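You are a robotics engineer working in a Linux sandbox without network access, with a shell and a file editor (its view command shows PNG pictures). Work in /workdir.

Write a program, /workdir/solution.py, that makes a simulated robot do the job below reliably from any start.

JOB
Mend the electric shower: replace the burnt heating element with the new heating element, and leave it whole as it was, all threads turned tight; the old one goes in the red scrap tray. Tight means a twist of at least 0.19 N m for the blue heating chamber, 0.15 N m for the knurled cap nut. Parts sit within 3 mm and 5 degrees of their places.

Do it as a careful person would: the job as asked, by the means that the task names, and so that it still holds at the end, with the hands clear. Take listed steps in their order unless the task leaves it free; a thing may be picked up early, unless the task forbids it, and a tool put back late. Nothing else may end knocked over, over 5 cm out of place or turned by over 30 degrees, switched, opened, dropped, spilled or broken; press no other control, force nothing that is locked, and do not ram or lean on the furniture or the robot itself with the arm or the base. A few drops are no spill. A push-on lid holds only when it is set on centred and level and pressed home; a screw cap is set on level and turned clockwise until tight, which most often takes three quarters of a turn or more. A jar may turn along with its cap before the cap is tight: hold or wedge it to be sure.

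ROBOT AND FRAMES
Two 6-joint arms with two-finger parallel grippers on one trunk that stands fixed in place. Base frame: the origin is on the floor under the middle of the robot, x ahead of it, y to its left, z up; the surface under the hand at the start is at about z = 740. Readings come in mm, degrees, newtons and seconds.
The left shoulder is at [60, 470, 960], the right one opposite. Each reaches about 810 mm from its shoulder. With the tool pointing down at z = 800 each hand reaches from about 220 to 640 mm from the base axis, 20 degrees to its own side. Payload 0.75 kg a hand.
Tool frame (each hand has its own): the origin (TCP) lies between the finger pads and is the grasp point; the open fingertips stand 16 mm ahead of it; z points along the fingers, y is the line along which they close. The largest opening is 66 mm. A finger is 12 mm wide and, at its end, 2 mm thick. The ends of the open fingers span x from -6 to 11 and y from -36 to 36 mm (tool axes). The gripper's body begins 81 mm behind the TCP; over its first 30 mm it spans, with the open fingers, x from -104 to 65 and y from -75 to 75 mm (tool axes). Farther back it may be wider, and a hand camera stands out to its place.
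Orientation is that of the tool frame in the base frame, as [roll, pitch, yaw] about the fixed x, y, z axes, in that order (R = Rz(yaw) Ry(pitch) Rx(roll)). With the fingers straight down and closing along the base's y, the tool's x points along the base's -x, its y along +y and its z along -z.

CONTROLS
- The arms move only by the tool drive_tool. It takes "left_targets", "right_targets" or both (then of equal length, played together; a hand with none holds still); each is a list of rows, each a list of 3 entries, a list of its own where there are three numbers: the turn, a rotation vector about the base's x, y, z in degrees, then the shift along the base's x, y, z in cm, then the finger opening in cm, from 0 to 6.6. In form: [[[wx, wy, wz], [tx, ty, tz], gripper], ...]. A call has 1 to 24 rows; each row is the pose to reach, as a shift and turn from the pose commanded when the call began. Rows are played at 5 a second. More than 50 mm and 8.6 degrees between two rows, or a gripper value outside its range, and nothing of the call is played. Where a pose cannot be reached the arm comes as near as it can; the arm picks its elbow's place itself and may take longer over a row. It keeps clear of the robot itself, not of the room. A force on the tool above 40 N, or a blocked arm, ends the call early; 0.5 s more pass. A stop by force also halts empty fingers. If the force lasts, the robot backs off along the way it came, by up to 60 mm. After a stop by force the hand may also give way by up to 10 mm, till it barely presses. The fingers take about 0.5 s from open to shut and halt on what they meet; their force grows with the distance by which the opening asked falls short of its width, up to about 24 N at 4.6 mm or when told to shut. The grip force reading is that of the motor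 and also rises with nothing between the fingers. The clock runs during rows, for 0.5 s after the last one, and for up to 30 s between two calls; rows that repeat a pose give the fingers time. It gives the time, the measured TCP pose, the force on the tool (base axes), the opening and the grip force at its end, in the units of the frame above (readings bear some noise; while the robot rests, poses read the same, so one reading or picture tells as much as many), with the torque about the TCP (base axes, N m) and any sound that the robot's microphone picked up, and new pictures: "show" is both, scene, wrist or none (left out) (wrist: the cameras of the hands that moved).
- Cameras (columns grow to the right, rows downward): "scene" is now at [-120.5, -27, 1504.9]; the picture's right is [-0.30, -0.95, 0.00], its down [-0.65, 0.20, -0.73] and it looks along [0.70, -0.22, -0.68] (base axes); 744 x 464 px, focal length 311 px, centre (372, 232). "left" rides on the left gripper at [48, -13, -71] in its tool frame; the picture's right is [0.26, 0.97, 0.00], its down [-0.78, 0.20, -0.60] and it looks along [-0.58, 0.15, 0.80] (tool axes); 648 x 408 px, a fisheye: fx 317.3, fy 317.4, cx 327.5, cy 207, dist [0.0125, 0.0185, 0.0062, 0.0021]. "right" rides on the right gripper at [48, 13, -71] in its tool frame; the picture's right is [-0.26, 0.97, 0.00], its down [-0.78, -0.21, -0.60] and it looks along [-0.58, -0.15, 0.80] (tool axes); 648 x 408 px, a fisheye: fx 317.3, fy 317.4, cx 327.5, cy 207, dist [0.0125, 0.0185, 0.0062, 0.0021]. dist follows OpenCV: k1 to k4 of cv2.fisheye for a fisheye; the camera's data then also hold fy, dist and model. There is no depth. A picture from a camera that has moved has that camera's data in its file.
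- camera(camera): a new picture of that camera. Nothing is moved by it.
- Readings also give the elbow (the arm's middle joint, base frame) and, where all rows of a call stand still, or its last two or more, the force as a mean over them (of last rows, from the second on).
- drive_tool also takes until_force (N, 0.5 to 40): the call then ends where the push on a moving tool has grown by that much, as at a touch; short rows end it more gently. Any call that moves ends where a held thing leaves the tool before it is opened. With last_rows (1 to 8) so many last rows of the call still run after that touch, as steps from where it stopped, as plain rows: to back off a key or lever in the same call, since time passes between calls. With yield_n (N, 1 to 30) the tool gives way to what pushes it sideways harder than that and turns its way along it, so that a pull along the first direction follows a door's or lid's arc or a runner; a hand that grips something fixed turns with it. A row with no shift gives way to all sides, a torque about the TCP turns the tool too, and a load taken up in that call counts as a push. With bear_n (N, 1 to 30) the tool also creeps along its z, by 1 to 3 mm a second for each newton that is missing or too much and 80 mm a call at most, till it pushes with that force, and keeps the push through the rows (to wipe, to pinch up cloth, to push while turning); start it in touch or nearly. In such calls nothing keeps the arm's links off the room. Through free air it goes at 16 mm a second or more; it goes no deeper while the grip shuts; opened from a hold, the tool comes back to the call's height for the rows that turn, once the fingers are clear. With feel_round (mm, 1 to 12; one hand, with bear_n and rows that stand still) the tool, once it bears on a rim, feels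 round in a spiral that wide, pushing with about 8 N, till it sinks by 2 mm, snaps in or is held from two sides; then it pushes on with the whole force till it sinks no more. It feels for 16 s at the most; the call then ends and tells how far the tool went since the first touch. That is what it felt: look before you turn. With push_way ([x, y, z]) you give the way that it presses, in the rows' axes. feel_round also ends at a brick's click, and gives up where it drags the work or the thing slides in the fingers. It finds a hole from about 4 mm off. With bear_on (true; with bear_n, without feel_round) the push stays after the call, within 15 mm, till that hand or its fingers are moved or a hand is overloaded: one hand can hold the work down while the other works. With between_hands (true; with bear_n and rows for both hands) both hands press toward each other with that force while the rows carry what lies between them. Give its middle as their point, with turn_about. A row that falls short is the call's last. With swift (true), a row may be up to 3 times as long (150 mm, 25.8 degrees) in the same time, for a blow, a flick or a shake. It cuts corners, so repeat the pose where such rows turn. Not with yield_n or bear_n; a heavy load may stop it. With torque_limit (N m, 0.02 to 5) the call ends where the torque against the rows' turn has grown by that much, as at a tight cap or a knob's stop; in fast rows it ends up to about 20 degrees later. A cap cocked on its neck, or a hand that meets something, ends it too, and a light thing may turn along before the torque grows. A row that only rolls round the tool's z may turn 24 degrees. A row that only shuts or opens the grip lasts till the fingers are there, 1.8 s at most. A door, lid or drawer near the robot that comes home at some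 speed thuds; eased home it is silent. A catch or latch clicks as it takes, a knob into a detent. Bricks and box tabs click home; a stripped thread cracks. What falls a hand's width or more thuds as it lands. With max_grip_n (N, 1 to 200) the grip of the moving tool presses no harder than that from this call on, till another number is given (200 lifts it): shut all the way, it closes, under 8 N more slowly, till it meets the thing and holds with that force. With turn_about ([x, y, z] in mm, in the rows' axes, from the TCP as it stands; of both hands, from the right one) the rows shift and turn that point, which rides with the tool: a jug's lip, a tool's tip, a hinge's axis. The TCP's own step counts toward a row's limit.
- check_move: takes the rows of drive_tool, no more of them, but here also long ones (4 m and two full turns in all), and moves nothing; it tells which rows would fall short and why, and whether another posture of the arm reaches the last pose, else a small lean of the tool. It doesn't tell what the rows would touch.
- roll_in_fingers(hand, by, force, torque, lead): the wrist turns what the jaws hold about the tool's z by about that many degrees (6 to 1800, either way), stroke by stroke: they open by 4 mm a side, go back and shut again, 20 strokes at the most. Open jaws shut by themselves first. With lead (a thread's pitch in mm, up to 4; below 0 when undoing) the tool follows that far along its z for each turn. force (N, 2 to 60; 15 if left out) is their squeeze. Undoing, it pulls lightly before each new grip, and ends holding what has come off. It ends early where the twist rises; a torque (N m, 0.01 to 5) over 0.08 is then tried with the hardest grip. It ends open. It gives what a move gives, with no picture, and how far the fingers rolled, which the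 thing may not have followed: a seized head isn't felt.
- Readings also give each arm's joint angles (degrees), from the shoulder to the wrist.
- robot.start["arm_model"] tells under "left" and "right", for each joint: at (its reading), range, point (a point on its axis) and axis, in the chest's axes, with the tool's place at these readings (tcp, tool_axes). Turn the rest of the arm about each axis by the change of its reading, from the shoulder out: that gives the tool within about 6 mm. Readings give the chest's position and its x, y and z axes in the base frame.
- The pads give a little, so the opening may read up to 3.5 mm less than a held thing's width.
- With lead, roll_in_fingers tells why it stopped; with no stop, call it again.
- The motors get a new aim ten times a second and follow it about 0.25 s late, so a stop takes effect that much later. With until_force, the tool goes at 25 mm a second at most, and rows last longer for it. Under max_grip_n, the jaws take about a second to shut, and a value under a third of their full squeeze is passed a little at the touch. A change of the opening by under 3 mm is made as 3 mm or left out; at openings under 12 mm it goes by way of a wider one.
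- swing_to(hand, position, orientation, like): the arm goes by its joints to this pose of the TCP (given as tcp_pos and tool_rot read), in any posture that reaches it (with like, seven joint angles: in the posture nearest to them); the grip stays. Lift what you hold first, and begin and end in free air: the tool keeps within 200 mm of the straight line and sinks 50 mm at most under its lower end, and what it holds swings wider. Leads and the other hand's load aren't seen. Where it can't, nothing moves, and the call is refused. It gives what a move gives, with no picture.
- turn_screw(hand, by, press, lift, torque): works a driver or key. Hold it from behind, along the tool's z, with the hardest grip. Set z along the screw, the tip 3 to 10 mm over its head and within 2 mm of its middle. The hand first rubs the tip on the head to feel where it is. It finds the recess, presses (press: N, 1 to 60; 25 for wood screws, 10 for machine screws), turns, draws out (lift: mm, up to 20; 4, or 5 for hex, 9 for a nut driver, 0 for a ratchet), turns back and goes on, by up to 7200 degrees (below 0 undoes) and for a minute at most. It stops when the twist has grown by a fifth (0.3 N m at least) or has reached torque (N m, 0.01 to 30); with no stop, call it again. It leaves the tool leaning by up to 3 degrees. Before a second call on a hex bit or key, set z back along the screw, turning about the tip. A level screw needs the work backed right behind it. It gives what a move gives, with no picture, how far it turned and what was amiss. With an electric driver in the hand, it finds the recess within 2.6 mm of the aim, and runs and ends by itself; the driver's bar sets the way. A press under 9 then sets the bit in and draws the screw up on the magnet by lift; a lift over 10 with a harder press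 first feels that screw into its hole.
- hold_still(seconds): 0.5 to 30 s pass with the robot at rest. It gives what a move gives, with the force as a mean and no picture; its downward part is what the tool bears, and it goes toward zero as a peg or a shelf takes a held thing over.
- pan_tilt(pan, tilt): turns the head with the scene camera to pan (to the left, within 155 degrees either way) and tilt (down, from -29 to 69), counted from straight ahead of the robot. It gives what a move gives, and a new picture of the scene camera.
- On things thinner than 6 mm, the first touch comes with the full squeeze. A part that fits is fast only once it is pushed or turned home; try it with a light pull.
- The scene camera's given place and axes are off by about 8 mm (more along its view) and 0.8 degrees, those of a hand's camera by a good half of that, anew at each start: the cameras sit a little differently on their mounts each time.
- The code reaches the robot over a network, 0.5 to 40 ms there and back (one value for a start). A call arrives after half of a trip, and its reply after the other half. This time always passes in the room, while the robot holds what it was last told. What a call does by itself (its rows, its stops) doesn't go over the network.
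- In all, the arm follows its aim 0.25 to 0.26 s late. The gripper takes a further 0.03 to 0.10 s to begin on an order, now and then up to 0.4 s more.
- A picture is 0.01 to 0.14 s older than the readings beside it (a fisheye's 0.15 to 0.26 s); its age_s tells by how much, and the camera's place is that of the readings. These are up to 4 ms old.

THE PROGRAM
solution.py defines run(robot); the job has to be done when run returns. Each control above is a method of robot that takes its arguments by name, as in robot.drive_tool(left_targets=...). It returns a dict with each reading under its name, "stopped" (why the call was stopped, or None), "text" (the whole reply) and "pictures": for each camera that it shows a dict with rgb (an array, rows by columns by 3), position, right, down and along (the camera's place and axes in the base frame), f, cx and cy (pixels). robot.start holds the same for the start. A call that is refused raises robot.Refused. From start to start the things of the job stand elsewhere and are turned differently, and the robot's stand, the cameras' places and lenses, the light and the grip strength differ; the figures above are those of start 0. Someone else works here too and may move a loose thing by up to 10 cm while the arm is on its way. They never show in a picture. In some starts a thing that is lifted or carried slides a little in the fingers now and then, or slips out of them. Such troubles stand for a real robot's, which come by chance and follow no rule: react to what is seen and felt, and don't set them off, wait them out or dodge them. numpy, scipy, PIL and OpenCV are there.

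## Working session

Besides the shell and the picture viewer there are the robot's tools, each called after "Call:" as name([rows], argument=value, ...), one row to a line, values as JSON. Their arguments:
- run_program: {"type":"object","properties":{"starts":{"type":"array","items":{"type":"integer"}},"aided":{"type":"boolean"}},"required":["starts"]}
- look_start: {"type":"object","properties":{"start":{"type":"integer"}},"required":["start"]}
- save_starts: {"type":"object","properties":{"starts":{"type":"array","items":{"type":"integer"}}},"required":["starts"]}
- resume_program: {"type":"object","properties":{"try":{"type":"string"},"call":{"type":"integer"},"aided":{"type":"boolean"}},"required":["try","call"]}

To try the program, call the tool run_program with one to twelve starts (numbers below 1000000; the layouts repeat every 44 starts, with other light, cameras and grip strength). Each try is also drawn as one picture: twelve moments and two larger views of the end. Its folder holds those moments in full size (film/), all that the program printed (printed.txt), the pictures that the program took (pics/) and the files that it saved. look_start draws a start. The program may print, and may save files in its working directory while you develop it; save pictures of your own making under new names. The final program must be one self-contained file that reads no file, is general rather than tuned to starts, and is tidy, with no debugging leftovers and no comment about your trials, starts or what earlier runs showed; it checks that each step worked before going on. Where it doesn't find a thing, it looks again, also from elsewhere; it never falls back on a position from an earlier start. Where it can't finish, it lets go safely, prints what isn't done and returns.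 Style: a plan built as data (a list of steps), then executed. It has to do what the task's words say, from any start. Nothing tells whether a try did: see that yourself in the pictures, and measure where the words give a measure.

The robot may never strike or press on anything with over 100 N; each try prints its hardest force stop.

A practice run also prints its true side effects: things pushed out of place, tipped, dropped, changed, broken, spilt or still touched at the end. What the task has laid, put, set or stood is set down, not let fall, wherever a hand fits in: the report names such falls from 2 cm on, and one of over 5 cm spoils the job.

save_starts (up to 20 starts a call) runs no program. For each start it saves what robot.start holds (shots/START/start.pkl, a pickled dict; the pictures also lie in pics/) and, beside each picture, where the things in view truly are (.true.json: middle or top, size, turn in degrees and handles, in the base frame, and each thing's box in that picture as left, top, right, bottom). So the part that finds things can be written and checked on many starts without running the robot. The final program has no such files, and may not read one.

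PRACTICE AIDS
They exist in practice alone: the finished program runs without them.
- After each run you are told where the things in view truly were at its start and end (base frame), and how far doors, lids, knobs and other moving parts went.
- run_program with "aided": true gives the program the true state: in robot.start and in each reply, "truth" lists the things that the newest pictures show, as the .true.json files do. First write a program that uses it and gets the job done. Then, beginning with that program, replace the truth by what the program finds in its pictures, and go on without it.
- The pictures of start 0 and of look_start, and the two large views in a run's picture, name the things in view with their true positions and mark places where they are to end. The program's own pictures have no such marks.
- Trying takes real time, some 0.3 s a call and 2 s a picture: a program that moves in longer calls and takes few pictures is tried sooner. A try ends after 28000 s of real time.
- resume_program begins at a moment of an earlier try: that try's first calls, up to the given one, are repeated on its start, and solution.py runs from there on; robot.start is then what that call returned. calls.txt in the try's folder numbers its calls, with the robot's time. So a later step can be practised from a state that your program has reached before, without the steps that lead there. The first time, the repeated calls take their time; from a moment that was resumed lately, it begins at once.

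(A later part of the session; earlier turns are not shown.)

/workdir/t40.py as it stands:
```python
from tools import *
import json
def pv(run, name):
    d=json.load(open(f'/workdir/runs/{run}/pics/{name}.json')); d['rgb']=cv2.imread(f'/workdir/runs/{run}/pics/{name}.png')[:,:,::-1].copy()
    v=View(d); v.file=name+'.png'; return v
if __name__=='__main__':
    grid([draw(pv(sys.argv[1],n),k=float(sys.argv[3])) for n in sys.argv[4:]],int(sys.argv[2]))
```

```bash
cd /workdir && cat src/e_bench.py src/f_parts.py
```

```text
# ---------------------------------------------------------------- the bench, as the head camera shows it

CELL = 2.0
CORNER = np.array([120.0, -600.0])
CELLS = CORNER + CELL * np.moveaxis(np.mgrid[:380, :720], 0, -1)
PLATFORM = ((182.0, 800.0, 0.0, 848.0),)
PLATFORM_TOP = ((180.0, 800.0, 830.0, 840.0),)
RED = np.array([1.0, -1.7, 0.7], np.float32)


def on_cells(height):
    return np.dstack([CELLS, np.full(CELLS.shape[:2], height)])


def plan_view(view, height):
    """A picture's tones laid out on a level, and where it shows that level at all."""
    pixels = view.pixels(on_cells(height))
    return sample(view.tones, pixels), view.shows(pixels)


def cell_of(points):
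    index = np.round((np.asarray(points)[..., :2] - CORNER) / CELL).astype(int)
    return tuple(np.moveaxis(np.clip(index, 0, np.array(CELLS.shape[:2]) - 1), -1, 0))


def depth_of(mask):
    """How far each cell lies inside a mask."""
    return CELL * np.minimum(cv2.distanceTransform(mask.astype(np.uint8), cv2.DIST_L2, 5), 999)


def mean_over(image, inner, outer, shift=(0, 0)):
    """Mean of a plan view over a ring round each cell."""
    half = int(outer / CELL) + 1
    radii = CELL * np.hypot(*np.mgrid[-half:half + 1, -half:half + 1])
    ring = ((radii >= inner) & (radii <= outer)).astype(np.float32)
    means = cv2.filter2D(image.astype(np.float32), -1, ring / ring.sum())
    return np.roll(means, np.round(-np.array(shift) / CELL).astype(int), (0, 1))


def peaks_of(score, least, apart):
    """Places of the local maxima of a plan view, the highest first."""
    tops = (score == ndimage.maximum_filter(score, int(apart / CELL))) & (score > least)
    places = CELLS[tops][np.argsort(-score[tops])]
    return places[[(norm(places[:i] - place, axis=1) > apart / 2).all() for i, place in enumerate(places)]]


def find_shower(view):
    """Pose of the shower's board: a light plate over a dark base, on a square board."""
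    light, shown = plan_view(view, HOLES_HIGH - 3)
    light, low = light.mean(2), plan_view(view, BENCH + 22)[0].mean(2)
    plate = mean_over(light, 25, 52)
    spread = np.sqrt(np.maximum(mean_over(light ** 2, 25, 52) - plate ** 2, 0))
    base = np.mean([mean_over(low, 0, 3, 53 * level(angle)[:2]) for angle in range(150, 211, 15)], axis=0)
    within_reach = (norm(CELLS - shoulder("left")[:2], axis=2) < 660) & (CELLS[..., 0] > 220) & (depth_of(shown) > 70)
    score = (plate - 0.5 * base - 2 * spread - 0.5 * mean_over(light, 66, 78)) * within_reach
    shape = BASE + ((60.0, 0, 81.0, 99.0),)
    fits = [fit_outline([view], shape, search_outline(view, shape, [frame(rot_z(yaw), np.r_[place, BENCH])
                                                                  for yaw in range(0, 90, 6)], 12, 2.5)[0],
                        [4, 4, 0, 0, 0, 4], (2.5, 2, 1.5)) for place in peaks_of(score, 0.1, 80)[:3]]
    quality, pose = max(fits, key=lambda fit: fit[0], default=(0, None))
    print("shower", [(round(q, 2), p[:2, 3], round(float(score[cell_of(p[:, 3])]), 2)) for q, p in fits])  # DEBUG
    return pose if quality > 0.5 else None


def is_red(tones):
    return (tones @ RED > 0.17) & (tones[..., 0] - tones[..., 1] > 0.24)


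def find_tray(view):
    """Pose of the red tray, or None. Black (the robot) counts neither for it nor against it."""
    tones, shown = plan_view(view, BENCH + 14)
    known = shown & (tones.mean(2) > 4.25)
    red = is_red(tones) & shown
    votes = np.where(red, 1.0, -1.0 * known).astype(np.float32)
    offsets = CELL * np.moveaxis(np.mgrid[-45:46, -45:46], 0, -1)
    best = (-1.0, None)
    for yaw in range(0, 180, 5):
        outside = (np.abs(offsets @ rot_z(yaw)[:2, :2]) - TRAY[0][:2]).max(-1)
        inside, round_ = (outside < 0).astype(np.float32), ((outside > 3) & (outside < 12)).astype(np.float32)
        score = (cv2.filter2D(votes, -1, inside) - cv2.filter2D(red.astype(np.float32), -1, round_)) / inside.sum()
        if score.max() > best[0]:
            best = (score.max(), frame(rot_z(yaw), np.r_[CELLS.reshape(-1, 2)[score.argmax()], BENCH]))
    print("tray", round(float(best[0]), 2), best[1][:2, 3], heading(best[1][:, 0]))  # DEBUG
    if best[0] < 0.3:
        return None
    guesses = [best[1] @ frame(rot_z(yaw)) for yaw in (0, -3, 3, -6, 6)]
    return (search_outline(view, TRAY_RIM, guesses, 16, 2) + guesses)[0]


def sight_tray(view, pose):
    """Pose of the tray as a hand's camera shows its rim, or None."""
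    for reach, yaws in ((30, (0, -4, 4)), (105, range(-24, 25, 4))):
        for guess in search_outline(view, TRAY_RIM, [pose @ frame(rot_z(yaw)) for yaw in yaws], reach, 2.5)[:2]:
            quality, seen = fit_outline([view], TRAY_RIM, guess, [4, 4, 1, 0.3, 0.3, 4])
            floor = view.pixels(carry(seen, rims([(35, 20, 14, 14)])))
            print("   tray rim", round(quality, 2), desc(seen), is_red(sample(view.tones, floor)).mean())  # DEBUG
            if quality > 0.6 and is_red(sample(view.tones, floor)).mean() > 0.3:
                return frame(rot_z(heading(seen[:, 0])), np.r_[seen[:2, 3], BENCH])
    return None


class Thing:
    def __init__(self, name, shape, pose=None, hollow=None):
        self.name, self.shape, self.pose, self.hollow = name, shape, pose, hollow

    def distance(self, points, slim=True):
        """How far points are from it; its hollow counts as room only for the points of something slim."""
        local = (points - self.pose[:3, 3]) @ self.pose[:3, :3]
        outside = distance_to(self.shape, local)
        if self.hollow is None:
            return outside
        return np.where(slim, np.maximum(outside, -distance_to(self.hollow, local)), outside)

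    def shadow(self, view):
        """The cells of the bench that it hides from a camera."""
        mask, eye = np.zeros(CELLS.shape[:2], np.uint8), view.pose[:3, 3]
        for layer in self.shape:
            rays = carry(self.pose, rims([layer], 24)) - eye
            corners = (eye + rays * (BENCH - eye[2]) / rays[:, 2:])[:, :2]
            cv2.fillConvexPoly(mask, cv2.convexHull(np.round((corners - CORNER) / CELL).astype(np.int32)[:, ::-1]), 1)
        return mask > 0


class Bench:
    """Known things with their shapes, and a map of what is bare bench and what may stand on the rest."""

    def __init__(self, things):
        self.things = things + [Thing("platform", PLATFORM, np.eye(4))]
        self.first_view = self.view = self.tones = None
        self.bare = self.odd = self.hidden = self.shaded = self.ground = None
        self.heights = self.ramp = np.zeros(CELLS.shape[:2])

    def standing(self, but=()):
        return [thing for thing in self.things if thing.pose is not None and thing not in but]

    def read(self, view):
        """Sort the cells into bare, hidden by known things, and odd; odd ones get a cautious height."""
        self.view, self.first_view = view, self.first_view or view
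        tones, shown = plan_view(view, BENCH)
        things = np.any([thing.shadow(view) for thing in self.standing()[:-1]], axis=0)
        away, self.shaded = depth_of(~things), Thing("platform", PLATFORM_TOP, np.eye(4)).shadow(view)
        self.hidden = (away < 7) | self.shaded
        near = (away > 10) & (away < 40) & shown & ~self.hidden
        near &= tones @ RED > np.percentile(tones[near] @ RED, 30)
        self.tones = tones = tones - np.median(tones[near], axis=0)
        light = tones.mean(2)
        edge = norm(np.hypot(*np.gradient(tones, axis=(0, 1))), axis=2) > 0.075
        plain = ((np.abs(tones @ RED) < 0.045) & (np.abs(tones[..., 1] - tones[..., 2]) < 0.07)
                 & (light > -0.7) & (light < 0.35) & ~edge & shown & ~self.hidden)
        labels, count = ndimage.label(~plain & ~self.hidden)
        area, edges = (np.bincount(labels.ravel(), weights) * CELL ** 2 for weights in (None, edge.ravel()))
        plain |= ((area < 5000) & (edges < 300))[labels] & (labels > 0)
        labels, count = ndimage.label(depth_of(plain) > 3)
        touching = np.bincount(labels[near], minlength=count + 1) > 30
        self.bare = depth_of(~(touching[labels] & (labels > 0))) < 5
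        self.odd = ~self.bare & ~self.hidden
        self.ground = self.bare | (self.hidden & ~self.shaded & (depth_of(~self.odd) > 12))
        self.heights = self.heights_of(depth_of(depth_of(self.odd) <= 3) < 5, self.bare | things, view.pose[:3, 3])
        self.ramp = 45 + 2 * depth_of(~self.bare)

    def heights_of(self, solid, bench, eye):
        """A thing on the bench is no taller than the patch that it hides from the camera allows."""
        def seen_at(height):
            return cell_of(eye[:2] + (CELLS - eye[:2]) * (eye[2] - BENCH) / (eye[2] - BENCH - height))

        rising = solid & np.any([bench[seen_at(-depth)] for depth in np.geomspace(10, 1000, 20)], axis=0)
        heights = 15.0 * rising
        for height in range(10, 261, 10):
            rising = rising & solid[seen_at(height)]
            heights += 10 * rising
        least = solid * np.minimum(15 + 1.5 * depth_of(~self.bare), 55)
        return np.max([heights, least, ndimage.maximum_filter(heights, 13) - 80], axis=0)

    def room(self, points, but=(), slim=True):
        """Distance from each point to the nearest thing.

        A tall odd thing may lean back, so over a steep ramp from its foot there is just enough room."""
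        cells, over = cell_of(points), points[:, 2] - BENCH
        odd = np.maximum(0.7 * (over - self.heights[cells]), np.minimum(0.7 * (over - self.ramp[cells]), 4))
        return np.min([np.where(self.heights[cells] > 0, odd, 99)]
                      + [thing.distance(points, slim) for thing in self.standing(but)], 0)

    def collides(self, part, pose):
        """Whether a part at this pose would lie in a known thing."""
        edges, middle = carry(pose, part.bulk), part.middle(pose)
        return any(thing.distance(edges).min() < -5 or thing.distance(middle) < 0 for thing in self.standing([part]))

    def explain(self, place, radius):
        """An odd patch has turned out to be a known thing."""
        self.read(self.view)
        self.heights[norm(CELLS - place[:2], axis=2) < radius] = 0

    def shun(self, place):
        """A place that looked bare has turned out to be no bench."""
        self.ground[norm(CELLS - place[:2], axis=2) < 50] = False

    def spots(self, radius, near, but):
        """Costs and places of the free spots for a thing of this radius; roomy ones near a place are cheap.

        A wide thing may reach into the strip that the robot's platform hides."""
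        footing, clear = (depth_of(np.pad(mask, 1))[1:-1, 1:-1] for mask in (self.ground, self.ground | self.shaded))
        places = on_cells(BENCH)[::6, ::6][footing[::6, ::6] > min(radius, 36) + 8]
        room = np.min([clear[cell_of(places)]] + [self.room(places + height * UP, but) for height in (5, 50)], axis=0)
        spare = np.minimum(room, footing[cell_of(places)]) - radius
        costs = norm(places - near, axis=1) / 15 + 0.7 * np.maximum(0, 40 - spare)
        return costs[room > radius + 8], places[room > radius + 8]

    def patches(self, part, near, only_new):
        """(Cost, place) pairs where odd patches suggest a part, the likeliest first; on request only new ones."""
        odd, radius, eye = self.odd, max(part.radius, part.length / 2), self.view.pose[:3, 3]
        if only_new:
            change = self.view.tones - self.first_view.tones
            change = sample(change - np.median(change, (0, 1)), self.view.pixels(on_cells(BENCH)))
            odd = odd & (norm(change, axis=2) > 0.15)
        amount = mean_over(odd, 0, radius)
        places = peaks_of(amount - mean_over(odd, radius + 4, radius + 12), 0.12, 2 * radius)
        cells = cell_of(places)
        off_tone = mean_over(self.tones * odd[..., None], 0, radius)[cells] / amount[cells][:, None] - part.tone
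        costs = (norm(off_tone, axis=1) + 4 * np.abs(off_tone @ RED) + norm(places - near[:2], axis=1) / 500
                 + 3 * mean_over(self.odd, radius + 6, radius + 20)[cells] + 1 - amount[cells])
        print("patches", [(p, round(float(c), 2), t) for c, p, t in sorted(zip(costs, places, off_tone), key=lambda x: x[0])[:3]])  # DEBUG
        places = places + (eye[:2] - places) * part.half_high / (eye[2] - BENCH)
        return [(costs[i], np.r_[places[i], BENCH]) for i in np.argsort(costs)]

    def blind_spots(self, near):
        """Places that known things hide from the head camera, the nearest to a place first."""
        places = on_cells(BENCH)[::25, ::25][(self.hidden & (depth_of(~self.bare) < 70))[::25, ::25]]
        return sorted(places[self.room(places + 20 * UP) > 3], key=lambda place: norm(place - near))


# ---------------------------------------------------------------- the parts and the ways to grip them

# The tool's pose in the part's frame, and the part's in the tool's once the fingers have shut and swung it into line.
# A low grip is taken with the finger ends on the bench.
Grip = namedtuple("Grip", "cost tool hold opening width low")
Sighting = namedtuple("Sighting", "quality pose guess", defaults=(0.0, None, None))
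STANDING, LYING, UPSIDE_DOWN = np.eye(3), rot_y(90), rot_y(180)
LIKELY, SURE, CERTAIN = 0.42, 0.56, 0.62  # shares of an outline that lie on edges
SNUG, LOOSE = (2, 2, 3, 2, 2, 4), (3, 3, 7, 10, 10, 10)  # how far a guessed pose may be off


class Part(Thing):
    """A part of the shower. Heights count from its foot, but `seat` is that foot's height over the bench.

    Coming down, it meets its counterpart `meets` over the seat. The fingers take it at the height `waist`,
    where it is `width` wide, with the TCP `back` behind that. `tone` is its colour against the bench's."""

    rests = (STANDING,)
    yaws, spins, rolls = (0,), range(0, 360, 15), (0,)
    tilts, sides = (25, 45, 65, 90), ()
    leans, off_centre = (0, 15, 30, 45), 0.0
    pitch = turns = 0

    def __init__(self, name, shape, tone):
        super().__init__(name, shape)
        self.tone, self.length = np.array(tone), shape[-1][3]
        self.radius = max(np.hypot(a, b) for a, b, _, _ in shape)
        self.half_high = min(self.radius, self.length / 2)
        self.bulk = np.vstack([rims(shape), rims(shape, 6) * [0.5, 0.5, 1]])
        self.grip, self.opening = self.waist + self.back, min(self.width + 20, OPEN)
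        self.yaw, self.fitted, self.hold, self.last_seen = 0.0, False, None, None

    @property
    def lying(self):
        return abs(self.pose[2, 2]) < 0.5

    def middle(self, pose=None):
        return carry(self.pose if pose is None else pose, [0, 0, self.length / 2])

    def lose(self, pose=None):
        self.last_seen, self.pose, self.fitted = self.middle(pose), None, False

    def centred(self, axes, middle):
        return frame(axes, middle - axes[:, 2] * self.length / 2)

    def swung(self, yaw):
        """Its pose, turned about the vertical through its middle."""
        return self.centred(rot_z(yaw) @ self.pose[:3, :3], self.middle())

    def rested(self, axes, place):
        """Its pose with these axes when it rests on a level, its middle over a place on that level."""
        pose = self.centred(axes, place)
        return raised(pose, place[2] - carry(pose, rims(self.shape, 24))[:, 2].min())

    def attitude(self, standing, hold):
        """Of the ways to stand, or to lie, the one in which the hand that holds it points down best."""
        def awkward(axes):
            tool = axes @ hold[:3, :3].T
            return tool[2, 2] + abs(tool[2, 1])

        lying = [axes @ rot_z(spin) for axes in self.rests if abs(axes[2, 2]) < 0.5 for spin in self.spins]
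        return STANDING if standing or not lying else min(lying, key=awkward)

    # ---- seeing it

    def rest_poses(self, place):
        return [self.rested(rot_z(yaw) @ axes, place) for axes in self.rests
                for yaw in (self.yaws if abs(axes[2, 2]) > 0.9 else range(0, 360, 12))]

    def tumbled_poses(self, middle):
        attitudes = [rot_z(yaw) @ axes for axes in self.rests if abs(axes[2, 2]) > 0.9 for yaw in self.yaws]
        attitudes += [rot_z(yaw) @ rot_y(tilt) @ rot_z(roll)
                      for tilt in self.tilts for yaw in range(0, 360, 20) for roll in self.rolls]
        return [self.centred(axes, middle + lift * UP) for axes in attitudes for lift in (0, -11, 11)]

    def edges(self, pose):
        return self.shape

    def plausible(self, view, pose):
        return True

    def turned_away(self, view):
        """Whether what it is known by cannot be seen from there."""
        return False

    def sight(self, views, guesses, reach, play, least=LIKELY):
        """The sighting near one of the guesses that some views bear out best; it has no pose if none will do."""
        fits = []
        for tilt in sorted({round(guess[2, 2], 1) for guess in guesses}):
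            alike = [guess for guess in guesses if round(guess[2, 2], 1) == tilt]
            edges = self.edges(alike[0])
            for view in views:
                near = search_outline(view, edges, alike, reach, 1.5 if reach < 40 else 2.5) if reach else alike
                fits += [fit_outline(views, edges, guess, play) + (guess,) for guess in near[:4]]
        fits = sorted((fit for fit in fits if self.plausible(views[0], fit[1])), key=lambda fit: -fit[0])
        print("   sight", self.name, [(round(fit[0], 2), round(float(fit[1][2, 2]), 2)) for fit in fits[:5]], desc(fits[0][1] if fits else None))  # DEBUG
        return Sighting(*fits[0]) if fits and fits[0][0] > least else Sighting()

    def sight_at_rest(self, view, guesses, reach, tilt, least=LIKELY):
        """The pose of a part that rests: its attitude is that of a guess, turned about the vertical."""
        _, pose, guess = self.sight([view], guesses, reach, [3, 3, 1 + 2 * tilt, tilt, tilt, 8], least)
        if pose is None:
            return None
        return self.centred(rot_z(turn_of(pose[:3, :3] @ guess[:3, :3].T)[2]) @ guess[:3, :3], self.middle(pose))

    # ---- gripping it

    def grips(self, leans=(0,), roll=0, higher=0.0):
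        """Grips across its waist from all sides, the tool leaning so far from its axis."""
        tools = [(0.35 * lean + 3 * self.off_centre * abs(level(yaw)[0]),
                  aim((self.waist + higher) * UP, yaw, lean, roll)
                  @ frame(place=(-2.5 if lean else -self.off_centre, 0, -self.back)))
                 for lean in leans for yaw in range(0, 360, 15)]
        return [Grip(cost, tool, inv(tool), self.opening, self.width, False) for cost, tool in tools]

    def raising_grips(self):
        """The grips by which it can be stood up."""
        return self.grips(self.leans)

    def flat_grips(self):
        """The grips by which it can be laid down; the rolled ones take it when it is upside down."""
        return self.grips((70, 90, 110, 135)) + self.grips((135,), 180, -1.5) if len(self.rests) > 1 else []


class Nut(Part):
    seat, meets, waist, back, width = 118, 10, 10, 9.5, 34
    pitch, turns, tight = 1.5, 6, 0.28
    rests, tilts = (STANDING, LYING, UPSIDE_DOWN), (20, 40)

    def edges(self, pose):
        return NUT_RIM if pose[2, 2] > 0.8 else NUT_BAND

    def plausible(self, view, pose):
        """Brass shows in its middle only when it is upside down."""
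        if abs(pose[2, 2]) < 0.8:
            return True
        top = self.length * (pose[2, 2] > 0)
        rings = (view.pixels(carry(pose, rims([(radius, 0, top, top)]))) for radius in (2.5, 11))
        hole, face = (np.median(sample(view.tones, ring) @ [1, 0, -1]) for ring in rings)
        return (hole > face + 0.2) == (pose[2, 2] < 0)

    def turned_away(self, view):
        return self.pose[2, 2] < -0.8 and unit(view.pose[:3, 3] - self.middle())[2] < 0.7


class Plate(Part):
    seat, meets, waist, back, width = 81, 27, 32, 10, 42
    sides, leans = range(0, 360, 60), (0, 10, 20)
    holes = frame(place=(0, 0, 24.0))

    def lose(self, pose=None):
        """Its last known turn will choose among the turns that look alike."""
        axes = self.pose if pose is None else pose
        self.yaws = (heading([axes[0, 0] + axes[1, 1], axes[1, 0] - axes[0, 1]]),)
        super().lose(pose)

    def tumbled_poses(self, middle):
        tips = [STANDING] + [turn(tilt * level(way)) for tilt in (20, 40, 60) for way in range(0, 360, 20)]
        return [self.centred(tip @ rot_z(self.yaws[0]), middle + lift * UP) for tip in tips for lift in (0, 22)]

    def attitude(self, standing, hold):
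        """Held steeply, it comes down on one side of its rim, so that the hand keeps off the bench."""
        return turn(max(0, slope(hold) - 60) * level(heading(hold[2]) + 90))

    def turned_away(self, view):
        return unit(view.pose[:3, 3] - self.middle()) @ self.pose[:3, 2] < 0.7

    def sight(self, views, guesses, reach, play, least=LIKELY):
        """The plate is known by its holes, which repeat every 60 degrees."""
        for view in views:
            dots = dark_dots(view.rgb)
            for guess in guesses:
                holes = find_plate(view, dots, guess @ self.holes, reach + 10)
                if holes is not None:
                    yaw = heading(holes[:3, :3].T @ guess[:3, 0])
                    pose = holes @ frame(rot_z(yaw - wrap(yaw, 60))) @ inv(self.holes)
                    print("   sight", self.name, desc(pose))  # DEBUG
                    return Sighting(1.0, pose, guess)
        return Sighting()

    def sight_at_rest(self, view, guesses, reach, tilt, least=LIKELY):
        """Its holes show a tilt well enough to keep it."""
        pose = self.sight([view], guesses, reach, None).pose
        return frame(rot_z(heading(pose[:, 0])), pose[:3, 3]) if pose is not None and slope(pose) < 3 else pose

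    def raising_grips(self):
        """When it leans, its hub can also be taken from the side."""
        steep = self.grips((35, 48, 60, 72), 0, 2.5) + self.grips((20, 35, 48), 180, 2.5)
        return self.grips(self.leans) + (steep if slope(self.pose) > 15 else [])


class Chamber(Part):
    seat, meets, waist, back, width = 48, 9, 40, 8, 54
    pitch, turns, tight = 3, 2, 0.32
    rests = (STANDING, LYING)

    def plausible(self, view, pose):
        """It is blue."""
        inside = view.pixels(carry(pose, rims([(10, 0, 15, 40)])))
        return np.median(sample(view.tones, inside) @ [-1, 0, 1]) > 0.15


class Element(Part):
    seat, meets, waist, back, width = 48, 9, 40.5, 2.5, 17
    rests = (rot_y(88.7) @ rot_z(90), STANDING, rot_y(96.4))
    yaws, spins, rolls = range(0, 180, 12), (0, 180), (0, 90)
    off_centre = 2.0

    def low_grip(self, cost, at, opening, width, lean, side=0, roll=0, swing=0):
        """Grip of the lying part at a point of its axis, the tool leaning toward its foot unless swung round.

        The finger ends go down to what it lies on; if it is perched up in the shower, just past its axis."""
        point, tools = carry(self.pose, [0, 0, at]), []
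        perched = point[2] > BENCH + 50
        ends = point[2] - 4.5 if perched else carry(self.pose, self.bulk)[:, 2].min()
        for yaw in heading(-self.pose[:, 2]) + np.array([swing, swing - wrap(swing, 90)]):
            axes = turn(side * level(yaw)) @ aim(point, yaw, lean, roll)[:3, :3]
            tool = frame(axes, point - 2.5 * axes[:, 0])
            sunk = ends - carry(tool, hand_points(opening)[:8, :3])[:, 2].min()
            tools.append(inv(self.pose) @ shifted(tool, axes[:, 2] * sunk / axes[2, 2]))
        cost += 0.8 * abs(side) + 1.5 * abs(wrap(swing, 90))
        return Grip(cost, tools[0], inv(tools[1]), opening, width, low=not perched)

    def raising_grips(self):
        """When it lies: at the knob and half way round, so that the other half stands it up."""
        if not self.lying:
            return self.grips(self.leans)
        return [self.low_grip(0.4 * (45 - lean), self.waist, 38.0, 17, lean) for lean in (45, 41)]

    def flat_grips(self):
        """Across the coil or, as a last resort, end to end."""
        leans = [(lean, roll) for lean in (0, -15, 15, -30, 30, -40, 40) for roll in (0, 180) if self.lying]
        across = [self.low_grip(0.3 * abs(lean) + (36 - opening) / 2, 27 + 0.14 * abs(lean), opening, 16,
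                                lean, side, roll, swing)
                  for lean, roll in leans for side in (0, -12, 12, -24, 24)
                  for opening, swing in ((36.0, 0), (26.0, 0), (32.0, -15), (32.0, 15))]
        return across + [self.low_grip(0.3 * abs(lean) + 55, 23, OPEN, 45, lean, 0, roll, 90) for lean, roll in leans]
```

```bash
cd /workdir && python3 t40.py 042_start30151 3 0.8 280_scene 315_scene 348_scene 305_left 307_left 319_left 323_right 335_right 339_right 353_left 356_left 360_left
```

```text
(no output)
```

View /workdir/m.png

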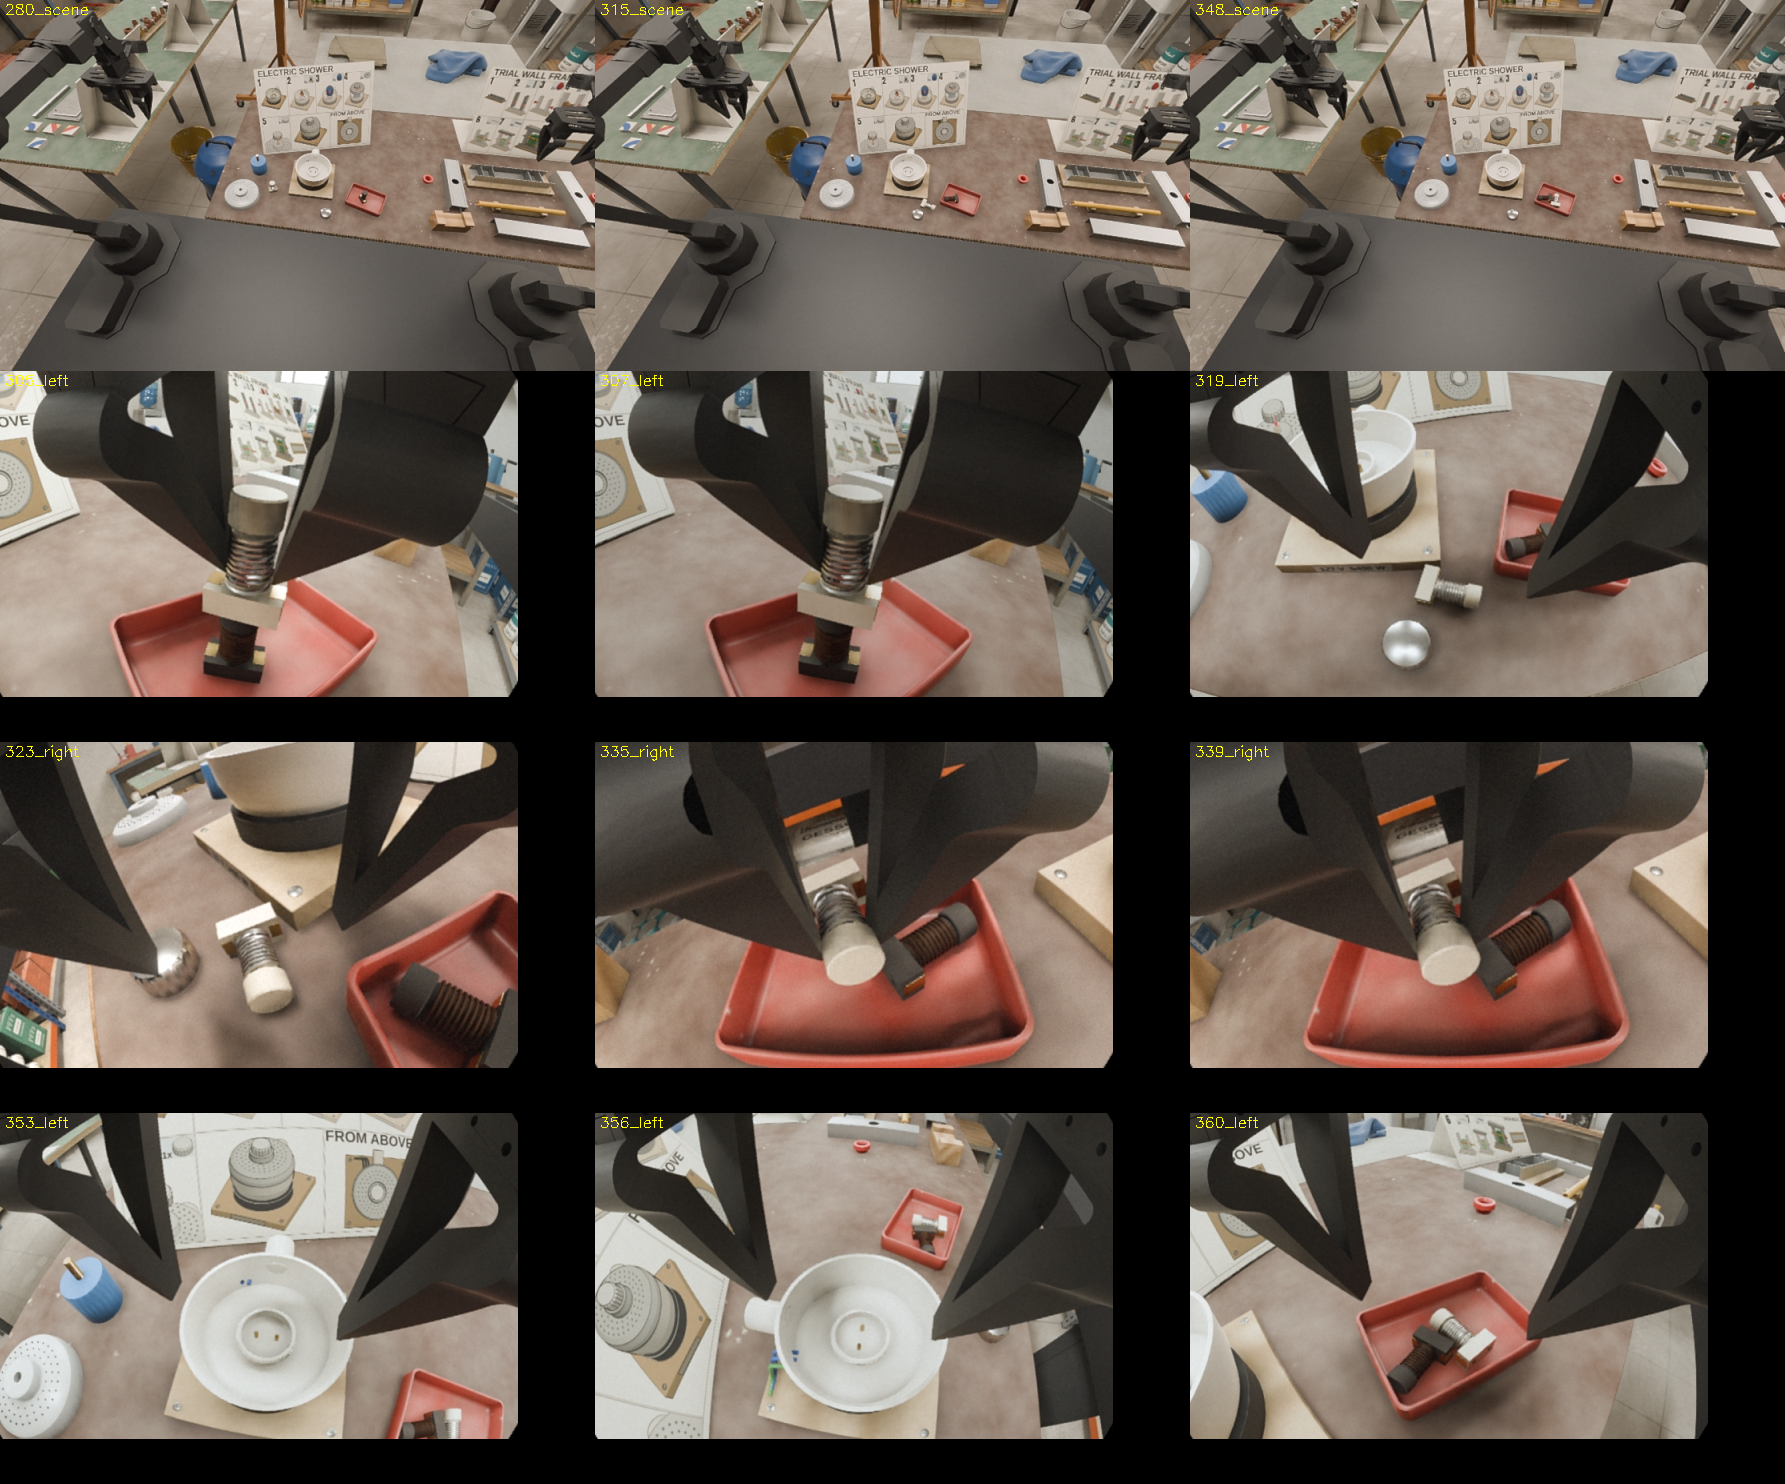

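```bash
cd /workdir && python3 t40.py 042_start30151 3 0.8 098_left 118_left 175_left 232_left 245_left 249_left 261_left 266_left 280_scene 284_left 287_left 292_left; cat runs/042_start30151/printed.txt | head -14
```

```text
done: find the shower
done: measure the shower
done: match the right arm to the left
done: stand the new element ready
done: take off the cap nut
done: take off the spray plate
done: take off the heating chamber
done: see how the burnt element sits
done: put the burnt element in the scrap tray
trouble (plug in the new element): the new element is not where it was
trouble (plug in the new element): the new element is nowhere to be seen
trouble (plug in the new element): the new element is nowhere to be seen
trouble (plug in the new element): the new element is nowhere to be seen
trouble (plug in the new element): the new element is nowhere to be seen
```

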